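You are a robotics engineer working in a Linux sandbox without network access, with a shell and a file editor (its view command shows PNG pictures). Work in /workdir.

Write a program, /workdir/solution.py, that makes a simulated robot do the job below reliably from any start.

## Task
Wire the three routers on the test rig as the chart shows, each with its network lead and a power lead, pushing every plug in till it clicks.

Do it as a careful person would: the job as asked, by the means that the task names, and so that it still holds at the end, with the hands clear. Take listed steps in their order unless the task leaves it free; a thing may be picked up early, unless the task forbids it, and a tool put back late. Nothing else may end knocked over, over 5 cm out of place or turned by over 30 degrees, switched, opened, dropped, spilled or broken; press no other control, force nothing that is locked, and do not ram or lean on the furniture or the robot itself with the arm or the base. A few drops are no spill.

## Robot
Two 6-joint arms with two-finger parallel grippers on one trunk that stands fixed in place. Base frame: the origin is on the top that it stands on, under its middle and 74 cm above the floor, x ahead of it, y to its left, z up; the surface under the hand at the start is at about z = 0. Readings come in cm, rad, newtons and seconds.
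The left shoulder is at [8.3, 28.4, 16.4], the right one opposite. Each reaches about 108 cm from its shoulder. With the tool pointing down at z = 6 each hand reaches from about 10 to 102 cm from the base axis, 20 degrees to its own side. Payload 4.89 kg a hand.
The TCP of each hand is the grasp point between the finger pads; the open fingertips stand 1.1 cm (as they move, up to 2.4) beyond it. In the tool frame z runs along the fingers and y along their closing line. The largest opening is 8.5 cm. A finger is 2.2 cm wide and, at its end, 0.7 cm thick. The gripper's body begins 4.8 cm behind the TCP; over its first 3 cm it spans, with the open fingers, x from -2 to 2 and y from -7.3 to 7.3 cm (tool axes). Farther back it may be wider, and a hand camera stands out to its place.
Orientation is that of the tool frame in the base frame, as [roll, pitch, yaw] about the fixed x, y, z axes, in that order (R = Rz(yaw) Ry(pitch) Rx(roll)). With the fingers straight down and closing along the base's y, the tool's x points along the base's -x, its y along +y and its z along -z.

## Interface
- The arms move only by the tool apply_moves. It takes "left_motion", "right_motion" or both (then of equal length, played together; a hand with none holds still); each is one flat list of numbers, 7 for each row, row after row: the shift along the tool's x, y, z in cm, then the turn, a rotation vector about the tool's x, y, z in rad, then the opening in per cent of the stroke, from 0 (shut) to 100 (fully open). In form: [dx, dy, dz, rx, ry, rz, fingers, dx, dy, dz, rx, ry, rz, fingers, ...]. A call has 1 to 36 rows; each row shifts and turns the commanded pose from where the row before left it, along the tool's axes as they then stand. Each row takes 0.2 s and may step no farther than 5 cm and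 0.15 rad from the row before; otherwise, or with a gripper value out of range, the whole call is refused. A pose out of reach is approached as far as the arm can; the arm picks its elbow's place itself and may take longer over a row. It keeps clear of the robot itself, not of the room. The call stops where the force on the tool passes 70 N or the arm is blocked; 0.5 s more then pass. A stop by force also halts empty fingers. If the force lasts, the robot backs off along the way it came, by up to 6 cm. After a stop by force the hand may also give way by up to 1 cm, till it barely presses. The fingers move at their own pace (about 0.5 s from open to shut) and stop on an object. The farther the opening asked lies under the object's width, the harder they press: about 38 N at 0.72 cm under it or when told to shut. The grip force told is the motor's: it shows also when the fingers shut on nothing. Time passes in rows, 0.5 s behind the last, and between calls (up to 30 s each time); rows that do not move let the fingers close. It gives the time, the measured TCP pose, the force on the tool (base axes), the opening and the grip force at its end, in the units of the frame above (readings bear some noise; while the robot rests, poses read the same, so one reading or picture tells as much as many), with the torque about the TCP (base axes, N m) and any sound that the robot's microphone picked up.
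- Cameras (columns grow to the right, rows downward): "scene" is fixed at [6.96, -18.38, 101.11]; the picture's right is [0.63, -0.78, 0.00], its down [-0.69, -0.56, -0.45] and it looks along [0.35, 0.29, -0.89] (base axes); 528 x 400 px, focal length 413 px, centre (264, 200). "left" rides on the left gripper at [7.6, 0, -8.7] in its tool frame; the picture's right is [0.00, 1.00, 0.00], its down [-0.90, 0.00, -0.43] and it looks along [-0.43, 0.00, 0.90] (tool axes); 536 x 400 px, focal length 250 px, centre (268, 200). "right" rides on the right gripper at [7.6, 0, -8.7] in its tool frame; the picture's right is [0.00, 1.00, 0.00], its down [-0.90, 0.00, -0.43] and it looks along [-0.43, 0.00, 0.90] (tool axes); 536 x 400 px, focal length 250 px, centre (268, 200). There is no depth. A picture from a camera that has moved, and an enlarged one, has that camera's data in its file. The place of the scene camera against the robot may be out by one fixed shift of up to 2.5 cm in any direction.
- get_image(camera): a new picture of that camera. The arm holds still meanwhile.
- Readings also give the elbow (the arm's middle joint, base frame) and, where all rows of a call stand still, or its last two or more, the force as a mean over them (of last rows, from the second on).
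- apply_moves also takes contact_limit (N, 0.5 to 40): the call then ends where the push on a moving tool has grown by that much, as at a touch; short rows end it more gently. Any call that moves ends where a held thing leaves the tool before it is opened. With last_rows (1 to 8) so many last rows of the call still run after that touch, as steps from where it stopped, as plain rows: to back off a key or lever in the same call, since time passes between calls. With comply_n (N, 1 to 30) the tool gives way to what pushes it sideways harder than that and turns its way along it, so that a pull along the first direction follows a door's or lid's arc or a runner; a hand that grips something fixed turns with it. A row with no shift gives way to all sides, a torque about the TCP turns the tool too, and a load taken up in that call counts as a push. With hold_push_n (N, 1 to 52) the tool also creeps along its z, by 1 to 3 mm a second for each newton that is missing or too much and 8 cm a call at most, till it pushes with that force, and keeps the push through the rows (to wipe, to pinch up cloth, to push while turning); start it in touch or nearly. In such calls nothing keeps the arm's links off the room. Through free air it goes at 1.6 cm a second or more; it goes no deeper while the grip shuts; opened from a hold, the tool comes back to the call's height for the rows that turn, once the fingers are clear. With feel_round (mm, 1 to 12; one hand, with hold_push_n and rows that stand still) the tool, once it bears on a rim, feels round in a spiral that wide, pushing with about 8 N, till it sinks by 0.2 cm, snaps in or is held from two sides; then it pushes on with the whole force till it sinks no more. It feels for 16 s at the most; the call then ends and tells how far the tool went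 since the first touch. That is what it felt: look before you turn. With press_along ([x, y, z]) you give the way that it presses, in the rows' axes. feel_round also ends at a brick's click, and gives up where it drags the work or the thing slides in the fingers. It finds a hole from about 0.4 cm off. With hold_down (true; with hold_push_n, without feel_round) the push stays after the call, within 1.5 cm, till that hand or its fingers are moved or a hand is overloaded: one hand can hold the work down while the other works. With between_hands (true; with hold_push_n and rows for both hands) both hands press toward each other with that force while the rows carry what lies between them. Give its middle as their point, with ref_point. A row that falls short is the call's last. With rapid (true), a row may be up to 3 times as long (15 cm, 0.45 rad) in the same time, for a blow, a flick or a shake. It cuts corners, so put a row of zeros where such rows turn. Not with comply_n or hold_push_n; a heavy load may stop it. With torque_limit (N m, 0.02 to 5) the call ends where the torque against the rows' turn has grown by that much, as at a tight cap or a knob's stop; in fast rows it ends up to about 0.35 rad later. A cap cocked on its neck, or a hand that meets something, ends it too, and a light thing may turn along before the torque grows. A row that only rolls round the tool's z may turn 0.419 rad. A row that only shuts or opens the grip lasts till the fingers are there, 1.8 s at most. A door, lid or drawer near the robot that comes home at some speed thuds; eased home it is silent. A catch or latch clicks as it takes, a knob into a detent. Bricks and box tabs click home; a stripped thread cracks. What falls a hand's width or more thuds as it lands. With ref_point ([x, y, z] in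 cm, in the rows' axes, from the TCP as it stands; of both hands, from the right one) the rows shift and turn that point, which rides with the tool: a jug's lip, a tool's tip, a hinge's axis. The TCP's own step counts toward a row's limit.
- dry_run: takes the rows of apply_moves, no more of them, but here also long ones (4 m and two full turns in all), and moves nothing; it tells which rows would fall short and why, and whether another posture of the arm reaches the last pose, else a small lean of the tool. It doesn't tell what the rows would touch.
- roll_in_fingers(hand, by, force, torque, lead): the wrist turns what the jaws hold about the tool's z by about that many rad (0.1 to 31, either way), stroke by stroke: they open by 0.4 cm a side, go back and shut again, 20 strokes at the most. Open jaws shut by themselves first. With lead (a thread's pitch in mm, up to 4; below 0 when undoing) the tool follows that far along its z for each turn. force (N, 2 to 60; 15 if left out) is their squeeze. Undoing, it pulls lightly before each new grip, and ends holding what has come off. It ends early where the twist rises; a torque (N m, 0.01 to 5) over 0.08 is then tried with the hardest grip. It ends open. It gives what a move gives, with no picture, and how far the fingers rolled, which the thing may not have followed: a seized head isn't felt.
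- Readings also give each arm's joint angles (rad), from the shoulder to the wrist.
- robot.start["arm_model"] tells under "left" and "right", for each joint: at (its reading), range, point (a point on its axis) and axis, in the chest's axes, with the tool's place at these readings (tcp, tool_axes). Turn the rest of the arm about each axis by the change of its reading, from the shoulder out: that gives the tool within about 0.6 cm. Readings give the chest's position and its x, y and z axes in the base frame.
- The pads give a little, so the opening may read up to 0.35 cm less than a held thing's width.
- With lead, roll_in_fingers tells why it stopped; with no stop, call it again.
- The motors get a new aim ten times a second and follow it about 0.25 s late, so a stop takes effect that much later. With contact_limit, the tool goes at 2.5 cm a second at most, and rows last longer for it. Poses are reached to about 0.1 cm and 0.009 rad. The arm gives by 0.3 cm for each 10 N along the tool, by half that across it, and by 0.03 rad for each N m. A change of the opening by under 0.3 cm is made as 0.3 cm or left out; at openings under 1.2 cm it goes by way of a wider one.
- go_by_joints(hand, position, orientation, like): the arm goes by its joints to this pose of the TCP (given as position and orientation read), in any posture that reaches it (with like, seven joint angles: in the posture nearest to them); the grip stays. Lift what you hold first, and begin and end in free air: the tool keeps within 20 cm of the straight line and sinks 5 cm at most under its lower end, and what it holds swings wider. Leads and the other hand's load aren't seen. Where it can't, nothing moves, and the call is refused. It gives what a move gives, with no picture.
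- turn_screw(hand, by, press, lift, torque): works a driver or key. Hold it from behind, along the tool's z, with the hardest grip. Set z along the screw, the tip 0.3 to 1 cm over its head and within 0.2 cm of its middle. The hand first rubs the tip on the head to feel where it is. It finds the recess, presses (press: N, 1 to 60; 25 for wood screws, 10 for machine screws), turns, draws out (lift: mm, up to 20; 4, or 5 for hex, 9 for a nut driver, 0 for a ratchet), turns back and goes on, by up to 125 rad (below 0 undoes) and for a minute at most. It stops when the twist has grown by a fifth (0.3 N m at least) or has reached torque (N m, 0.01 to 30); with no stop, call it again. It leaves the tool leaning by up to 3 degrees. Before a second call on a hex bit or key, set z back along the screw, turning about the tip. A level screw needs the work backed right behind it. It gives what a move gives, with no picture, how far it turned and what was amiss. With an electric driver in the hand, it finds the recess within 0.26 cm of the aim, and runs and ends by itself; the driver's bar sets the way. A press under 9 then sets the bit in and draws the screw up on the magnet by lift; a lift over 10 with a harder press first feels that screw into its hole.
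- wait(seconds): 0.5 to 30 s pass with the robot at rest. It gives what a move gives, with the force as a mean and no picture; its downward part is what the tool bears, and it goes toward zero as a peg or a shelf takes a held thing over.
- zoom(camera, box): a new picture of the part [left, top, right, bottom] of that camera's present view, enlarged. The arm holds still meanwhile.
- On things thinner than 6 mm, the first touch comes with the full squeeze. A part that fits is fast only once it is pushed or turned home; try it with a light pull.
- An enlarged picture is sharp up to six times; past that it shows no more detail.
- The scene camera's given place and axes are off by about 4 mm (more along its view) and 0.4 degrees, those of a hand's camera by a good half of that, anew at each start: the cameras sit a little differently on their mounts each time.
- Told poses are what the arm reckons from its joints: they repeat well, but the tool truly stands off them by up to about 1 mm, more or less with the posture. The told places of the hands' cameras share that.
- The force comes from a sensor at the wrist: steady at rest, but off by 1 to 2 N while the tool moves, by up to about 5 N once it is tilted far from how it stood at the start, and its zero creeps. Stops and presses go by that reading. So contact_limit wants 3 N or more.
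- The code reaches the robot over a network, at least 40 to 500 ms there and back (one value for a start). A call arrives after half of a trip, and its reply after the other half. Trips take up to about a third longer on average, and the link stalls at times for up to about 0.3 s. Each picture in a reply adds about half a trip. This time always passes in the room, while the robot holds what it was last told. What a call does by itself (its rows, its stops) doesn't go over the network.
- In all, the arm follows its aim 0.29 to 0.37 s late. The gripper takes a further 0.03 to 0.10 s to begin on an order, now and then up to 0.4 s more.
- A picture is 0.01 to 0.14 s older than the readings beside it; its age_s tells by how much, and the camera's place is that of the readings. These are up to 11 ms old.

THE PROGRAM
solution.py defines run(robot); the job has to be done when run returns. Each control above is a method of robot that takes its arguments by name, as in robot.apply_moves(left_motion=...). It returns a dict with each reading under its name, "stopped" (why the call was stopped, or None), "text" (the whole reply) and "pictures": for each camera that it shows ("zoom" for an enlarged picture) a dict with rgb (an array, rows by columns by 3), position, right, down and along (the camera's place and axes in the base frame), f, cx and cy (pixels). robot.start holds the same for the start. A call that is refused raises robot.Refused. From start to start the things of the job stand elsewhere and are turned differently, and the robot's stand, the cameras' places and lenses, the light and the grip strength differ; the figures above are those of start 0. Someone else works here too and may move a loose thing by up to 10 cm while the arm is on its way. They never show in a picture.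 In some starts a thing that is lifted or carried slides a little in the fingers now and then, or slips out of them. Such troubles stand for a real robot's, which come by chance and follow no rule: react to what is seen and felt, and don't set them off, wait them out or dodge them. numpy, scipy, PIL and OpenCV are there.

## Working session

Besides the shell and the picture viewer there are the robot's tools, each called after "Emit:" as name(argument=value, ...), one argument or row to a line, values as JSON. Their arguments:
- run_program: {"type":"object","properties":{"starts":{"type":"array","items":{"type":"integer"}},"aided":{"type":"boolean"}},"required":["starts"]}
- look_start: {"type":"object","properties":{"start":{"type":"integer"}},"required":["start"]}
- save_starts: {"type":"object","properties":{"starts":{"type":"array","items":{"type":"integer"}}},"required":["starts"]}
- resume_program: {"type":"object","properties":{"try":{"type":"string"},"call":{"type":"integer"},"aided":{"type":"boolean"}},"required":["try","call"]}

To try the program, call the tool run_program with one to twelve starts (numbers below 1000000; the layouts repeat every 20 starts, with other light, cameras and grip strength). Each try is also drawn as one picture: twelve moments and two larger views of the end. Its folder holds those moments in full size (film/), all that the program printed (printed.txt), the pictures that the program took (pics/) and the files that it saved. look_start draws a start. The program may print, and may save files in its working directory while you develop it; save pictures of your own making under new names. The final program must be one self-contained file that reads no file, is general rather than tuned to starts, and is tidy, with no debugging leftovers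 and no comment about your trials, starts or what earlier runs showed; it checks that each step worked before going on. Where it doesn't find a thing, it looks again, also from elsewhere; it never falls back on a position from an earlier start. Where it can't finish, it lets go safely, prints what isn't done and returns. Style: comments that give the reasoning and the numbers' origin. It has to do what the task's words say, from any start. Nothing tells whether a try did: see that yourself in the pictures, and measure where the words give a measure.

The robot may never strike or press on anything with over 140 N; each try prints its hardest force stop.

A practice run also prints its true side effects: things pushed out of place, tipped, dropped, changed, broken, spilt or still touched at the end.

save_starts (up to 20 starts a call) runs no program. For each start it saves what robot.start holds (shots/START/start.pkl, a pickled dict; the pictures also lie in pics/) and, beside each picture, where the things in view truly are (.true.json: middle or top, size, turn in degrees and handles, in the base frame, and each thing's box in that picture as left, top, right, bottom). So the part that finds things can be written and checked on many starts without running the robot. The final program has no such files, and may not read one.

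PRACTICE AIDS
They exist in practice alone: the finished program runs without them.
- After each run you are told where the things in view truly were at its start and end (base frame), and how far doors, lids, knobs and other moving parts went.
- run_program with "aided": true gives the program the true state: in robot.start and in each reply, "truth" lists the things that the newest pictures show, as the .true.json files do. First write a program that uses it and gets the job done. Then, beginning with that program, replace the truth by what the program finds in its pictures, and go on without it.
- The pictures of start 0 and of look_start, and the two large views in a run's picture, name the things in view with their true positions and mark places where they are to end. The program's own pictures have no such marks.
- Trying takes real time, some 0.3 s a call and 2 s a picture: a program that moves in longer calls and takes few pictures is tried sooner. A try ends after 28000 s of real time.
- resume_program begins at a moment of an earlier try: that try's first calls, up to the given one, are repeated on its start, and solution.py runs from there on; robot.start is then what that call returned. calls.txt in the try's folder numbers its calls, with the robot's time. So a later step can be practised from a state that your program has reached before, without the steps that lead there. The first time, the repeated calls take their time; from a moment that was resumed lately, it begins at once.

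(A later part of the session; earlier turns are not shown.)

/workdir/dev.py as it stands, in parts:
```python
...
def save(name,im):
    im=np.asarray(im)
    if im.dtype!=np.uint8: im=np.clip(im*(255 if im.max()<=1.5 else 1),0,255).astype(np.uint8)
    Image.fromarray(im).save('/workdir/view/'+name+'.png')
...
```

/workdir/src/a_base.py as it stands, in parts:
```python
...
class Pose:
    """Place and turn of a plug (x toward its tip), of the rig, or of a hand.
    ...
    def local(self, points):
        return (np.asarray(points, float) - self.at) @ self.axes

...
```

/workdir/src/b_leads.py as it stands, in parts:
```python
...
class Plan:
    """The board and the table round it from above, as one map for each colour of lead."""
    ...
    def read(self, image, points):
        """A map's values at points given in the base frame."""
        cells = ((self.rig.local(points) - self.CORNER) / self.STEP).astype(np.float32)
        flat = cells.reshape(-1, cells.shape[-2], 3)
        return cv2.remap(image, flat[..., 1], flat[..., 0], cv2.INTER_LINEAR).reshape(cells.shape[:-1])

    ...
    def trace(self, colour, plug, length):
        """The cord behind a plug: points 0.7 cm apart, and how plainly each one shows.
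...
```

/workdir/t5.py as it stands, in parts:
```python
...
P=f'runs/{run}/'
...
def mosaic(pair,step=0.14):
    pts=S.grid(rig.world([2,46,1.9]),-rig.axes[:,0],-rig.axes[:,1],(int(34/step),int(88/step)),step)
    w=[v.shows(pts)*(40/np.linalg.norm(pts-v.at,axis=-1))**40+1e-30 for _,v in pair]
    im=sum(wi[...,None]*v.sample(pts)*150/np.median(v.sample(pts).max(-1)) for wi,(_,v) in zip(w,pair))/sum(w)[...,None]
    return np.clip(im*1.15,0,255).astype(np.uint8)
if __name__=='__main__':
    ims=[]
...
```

```bash
cd /workdir && for d in runs/02[4-9]_start* runs/03*_start*; do f=$(ls $d/log.txt $d/printed.txt 2>/dev/null | head -1); grep '^close' $f | awk -v r=$(basename $d) '{print r, $2, $3, $(NF-2), $(NF-1), $NF, $(NF-2)-$(NF-1)}'; done > /tmp/close.txt; wc -l /tmp/close.txt; echo "lowest margin"; sort -k7 -g /tmp/close.txt | head -14; echo "lowest score"; sort -k4 -g /tmp/close.txt | head -12; echo "lowest share"; sort -k6 -g /tmp/close.txt | head -12
```

```text
466 /tmp/close.txt
lowest margin
031_start33 black 12V 6.14 5.85 0.55 0.29
030_start25 supply C 11.93 10.51 0.96 1.42
031_start38 supply C 11.42 9.22 0.92 2.2
029_start9 supply C 11.55 9.29 0.92 2.26
024_start7 supply C 11.26 8.99 0.90 2.27
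031_start47 supply C 12.23 9.84 0.94 2.39
024_start8 supply C 11.06 8.52 0.87 2.54
024_start6 supply C 6.59 4.03 0.48 2.56
031_start49 supply C 12.05 9.40 0.92 2.65
031_start33 supply C 12.55 9.80 0.92 2.75
030_start16 cream 12V 10.29 7.48 0.90 2.81
029_start11 supply A 11.27 8.44 0.90 2.83
029_start5 white 12V 11.32 8.49 0.89 2.83
031_start38 white 12V 11.42 8.55 0.91 2.87
lowest score
031_start33 black 12V 6.14 5.85 0.55 0.29
024_start6 supply C 6.51 3.62 0.45 2.89
024_start6 supply C 6.59 4.03 0.48 2.56
024_start6 supply C 6.61 3.65 0.45 2.96
024_start6 supply C 6.67 3.79 0.48 2.88
024_start6 supply C 9.15 6.22 0.70 2.93
024_start6 black 12V 9.67 6.27 0.60 3.4
024_start6 black 12V 9.71 6.39 0.60 3.32
024_start6 black 12V 10.00 6.43 0.60 3.57
030_start14 cream 12V 10.18 7.03 0.87 3.15
030_start16 cream 12V 10.29 7.48 0.90 2.81
024_start13 black 12V 10.34 6.84 0.71 3.5
lowest share
024_start6 supply C 6.51 3.62 0.45 2.89
024_start6 supply C 6.61 3.65 0.45 2.96
024_start6 supply C 6.59 4.03 0.48 2.56
024_start6 supply C 6.67 3.79 0.48 2.88
031_start33 black 12V 6.14 5.85 0.55 0.29
024_start6 black 12V 10.00 6.43 0.60 3.57
024_start6 black 12V 9.67 6.27 0.60 3.4
024_start6 black 12V 9.71 6.39 0.60 3.32
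024_start6 supply C 9.15 6.22 0.70 2.93
024_start13 black 12V 10.34 6.84 0.71 3.5
024_start13 supply C 11.01 7.82 0.75 3.19
024_start13 black 12V 11.48 8.30 0.78 3.18
```

```bash
cd /workdir && ls runs/031_start33 && cat > t13.py <<'EOF'
# directed links between the black plugs in every survey of the given runs
import sys, re, ast
from multiprocessing import Pool
def one(run):
    g={}
    sys.argv=['x',run,'x','0','99','3']
    exec(open('t5.py').read().split("if __name__")[0],g)
    S,np,rig,pairs,L=g['S'],g['np'],g['rig'],g['pairs'],g['L']
    sv=[l for l in L if l.startswith('survey')]
    mate={a:b for c,_,x,y in S.CHART if c=='black' for a,b in ((x,y),(y,x))}
    out=[]
    for k,l in enumerate(sv):
        d=ast.literal_eval(l[l.index('{'):])
        d={n:v for n,v in d.items() if n in mate and v}
        if len(d)<3: continue
        plan=S.Plan([v for _,v in pairs[k]],rig,[])
        names=list(d); plugs=[rig*S.Pose(np.array([x,y,2.0]),np.radians(a)) for x,y,a in d.values()]
        t=f=0; n=sum(mate[a] in d for a in d); fl=[]
        for i,plug in enumerate(plugs):
            path,_=plan.trace('black',plug,49.5)
            for j,other in enumerate(plugs):
                last=other.local(path[-8:])
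                if i!=j and np.hypot(last[:,0]+S.RELIEF_END+1,last[:,1]).min()<0.8 and last[-1,0]>last[0,0]+3:
                    if mate[names[i]]==names[j]: t+=1
                    else: fl.append(names[i]+'>'+names[j])
        out.append(f'{t}/{n}'+(str(fl) if fl else ''))
    return run+' '+' '.join(out)
if __name__=='__main__':
    import glob,os
    runs=[os.path.basename(d) for p in sys.argv[1:] for d in sorted(glob.glob(f'runs/{p}_start*'))]
    with Pool(os.cpu_count()) as P:
        for r in P.imap(one,runs): print(r,flush=True)
EOF
nproc; time OMP_NUM_THREADS=1 python t13.py 029 030 031
```

```text
calls.txt
film
film.png
log.txt
pics
printed.txt
solution.py
2
029_start10 6/6 6/6 4/6 6/6 6/6 6/6 6/6 6/6 6/6 6/6 4/4 4/4 4/4 2/2 2/2
029_start11 6/6 6/6 5/6 6/6 6/6 6/6 4/6 6/6 6/6 6/6 4/4 4/4 4/4 2/2 1/2
029_start2 6/6 6/6 6/6 6/6 6/6 6/6 6/6 6/6 6/6 6/6 6/6 6/6 6/6 4/6 6/6 5/6 4/6 4/6 4/4 4/4 4/4 2/2 1/2
029_start4 6/6 6/6 4/6 6/6 6/6 6/6 6/6 6/6 6/6 6/6 4/4 4/4 4/4 2/2 1/2
029_start5 6/6 6/6 5/6 5/6 5/6 5/6 6/6 6/6 6/6 6/6 5/6 5/6 5/6 4/4 4/4 4/4 2/2 2/2
029_start9 6/6 6/6 6/6 6/6 6/6 6/6 6/6 6/6 4/4 4/4 2/2
030_start12 6/6 6/6 6/6 6/6 6/6 5/6 4/6 6/6 4/4 4/4 4/4 2/2 1/2
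030_start14 6/6 6/6 6/6 6/6 6/6 6/6 6/6 6/6 6/6 6/6 4/4 4/4 4/4 2/2 2/2
030_start15 6/6 6/6 6/6 6/6 6/6 6/6 5/6 5/6 6/6 6/6 4/4 4/4 4/4 2/2 2/2
030_start16 6/6 6/6 6/6 6/6 6/6 5/6 4/6 6/6 6/6 4/4 4/4 4/4 2/2 1/2
030_start22 6/6 6/6 6/6 6/6 6/6 6/6 6/6 6/6 6/6 6/6 4/4 4/4 4/4 2/2 1/2
030_start25 6/6 6/6 6/6 6/6 6/6 5/6 4/6 6/6 4/4 4/4 4/4 2/2 2/2
031_start33 6/6 6/6 6/6 6/6 6/6 5/6 5/6 6/6 5/6 6/6 6/6 4/4 4/4 4/4 4/4 2/2 2/2 1/2 2/2 1/2
031_start37 6/6 6/6 6/6 6/6 6/6 6/6 6/6 6/6 6/6 6/6 4/4 4/4 4/4 2/2 1/2
031_start38 6/6 6/6 6/6 6/6 6/6 6/6 5/6 6/6 6/6 4/4 4/4 2/2
031_start39 6/6 6/6 6/6 6/6 6/6 6/6 6/6 6/6 6/6 6/6 4/4 4/4 4/4 2/2 1/2
031_start40 6/6 6/6 6/6 6/6 6/6 6/6 6/6 6/6 4/4 4/4 2/2
031_start43 6/6 6/6 6/6 6/6 6/6 6/6 6/6 6/6 6/6 6/6 4/4 4/4 4/4 2/2 2/2
031_start46 6/6 4/4 4/4 4/4 4/4 6/6 6/6 6/6 4/4 4/4 4/4 2/2 2/2
031_start47 6/6 6/6 6/6 6/6 6/6 6/6 6/6 6/6 4/4 4/4 2/2
031_start48 6/6 4/4 4/4 4/4 4/4 6/6 6/6 6/6 4/4 4/4 4/4 2/2 2/2
031_start49 6/6 6/6 6/6 6/6 6/6 6/6 6/6 6/6 4/4 4/4 2/2
real	1m55.798s
user	3m41.493s
sys	0m3.153s
```

```bash
cd /workdir && cat > t14.py <<'EOF'
import sys
sys.argv=['x','031_start33','x','0','99','3']
exec(open('t5.py').read().split("if __name__")[0])
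plan=S.Plan([v for _,v in pairs[19]],rig,[])
plugs=[p for _,p in plan.plugs('black')[:4]]
im=cv2.resize(mosaic(pairs[19]),None,fx=2,fy=2)
for i,plug in enumerate(plugs):
    path,_=plan.trace('black',plug,49.5)
    q=rig.local(path); px=np.column_stack([(46-q[:,1])/.07,(2-q[:,0])/.07]).astype(np.int32)
    cv2.polylines(im,[px+[0,3*i-4]],False,[(255,0,0),(0,255,255),(255,0,255),(0,0,255)][i],1)
    for j,other in enumerate(plugs):
        last=other.local(path[-8:])
        if i!=j and np.hypot(last[:,0]+S.RELIEF_END+1,last[:,1]).min()<0.8 and last[-1,0]>last[0,0]+3: print(i,j,rig.local(plug.at),rig.local(other.at))
save('out',im)
EOF
python t14.py
```

```text
0 1 [-21.63  27.33   2.  ] [ -8.46 -23.19   2.  ]
1 2 [ -8.46 -23.19   2.  ] [-19.08  28.67   2.  ]
2 1 [-19.08  28.67   2.  ] [ -8.46 -23.19   2.  ]
```

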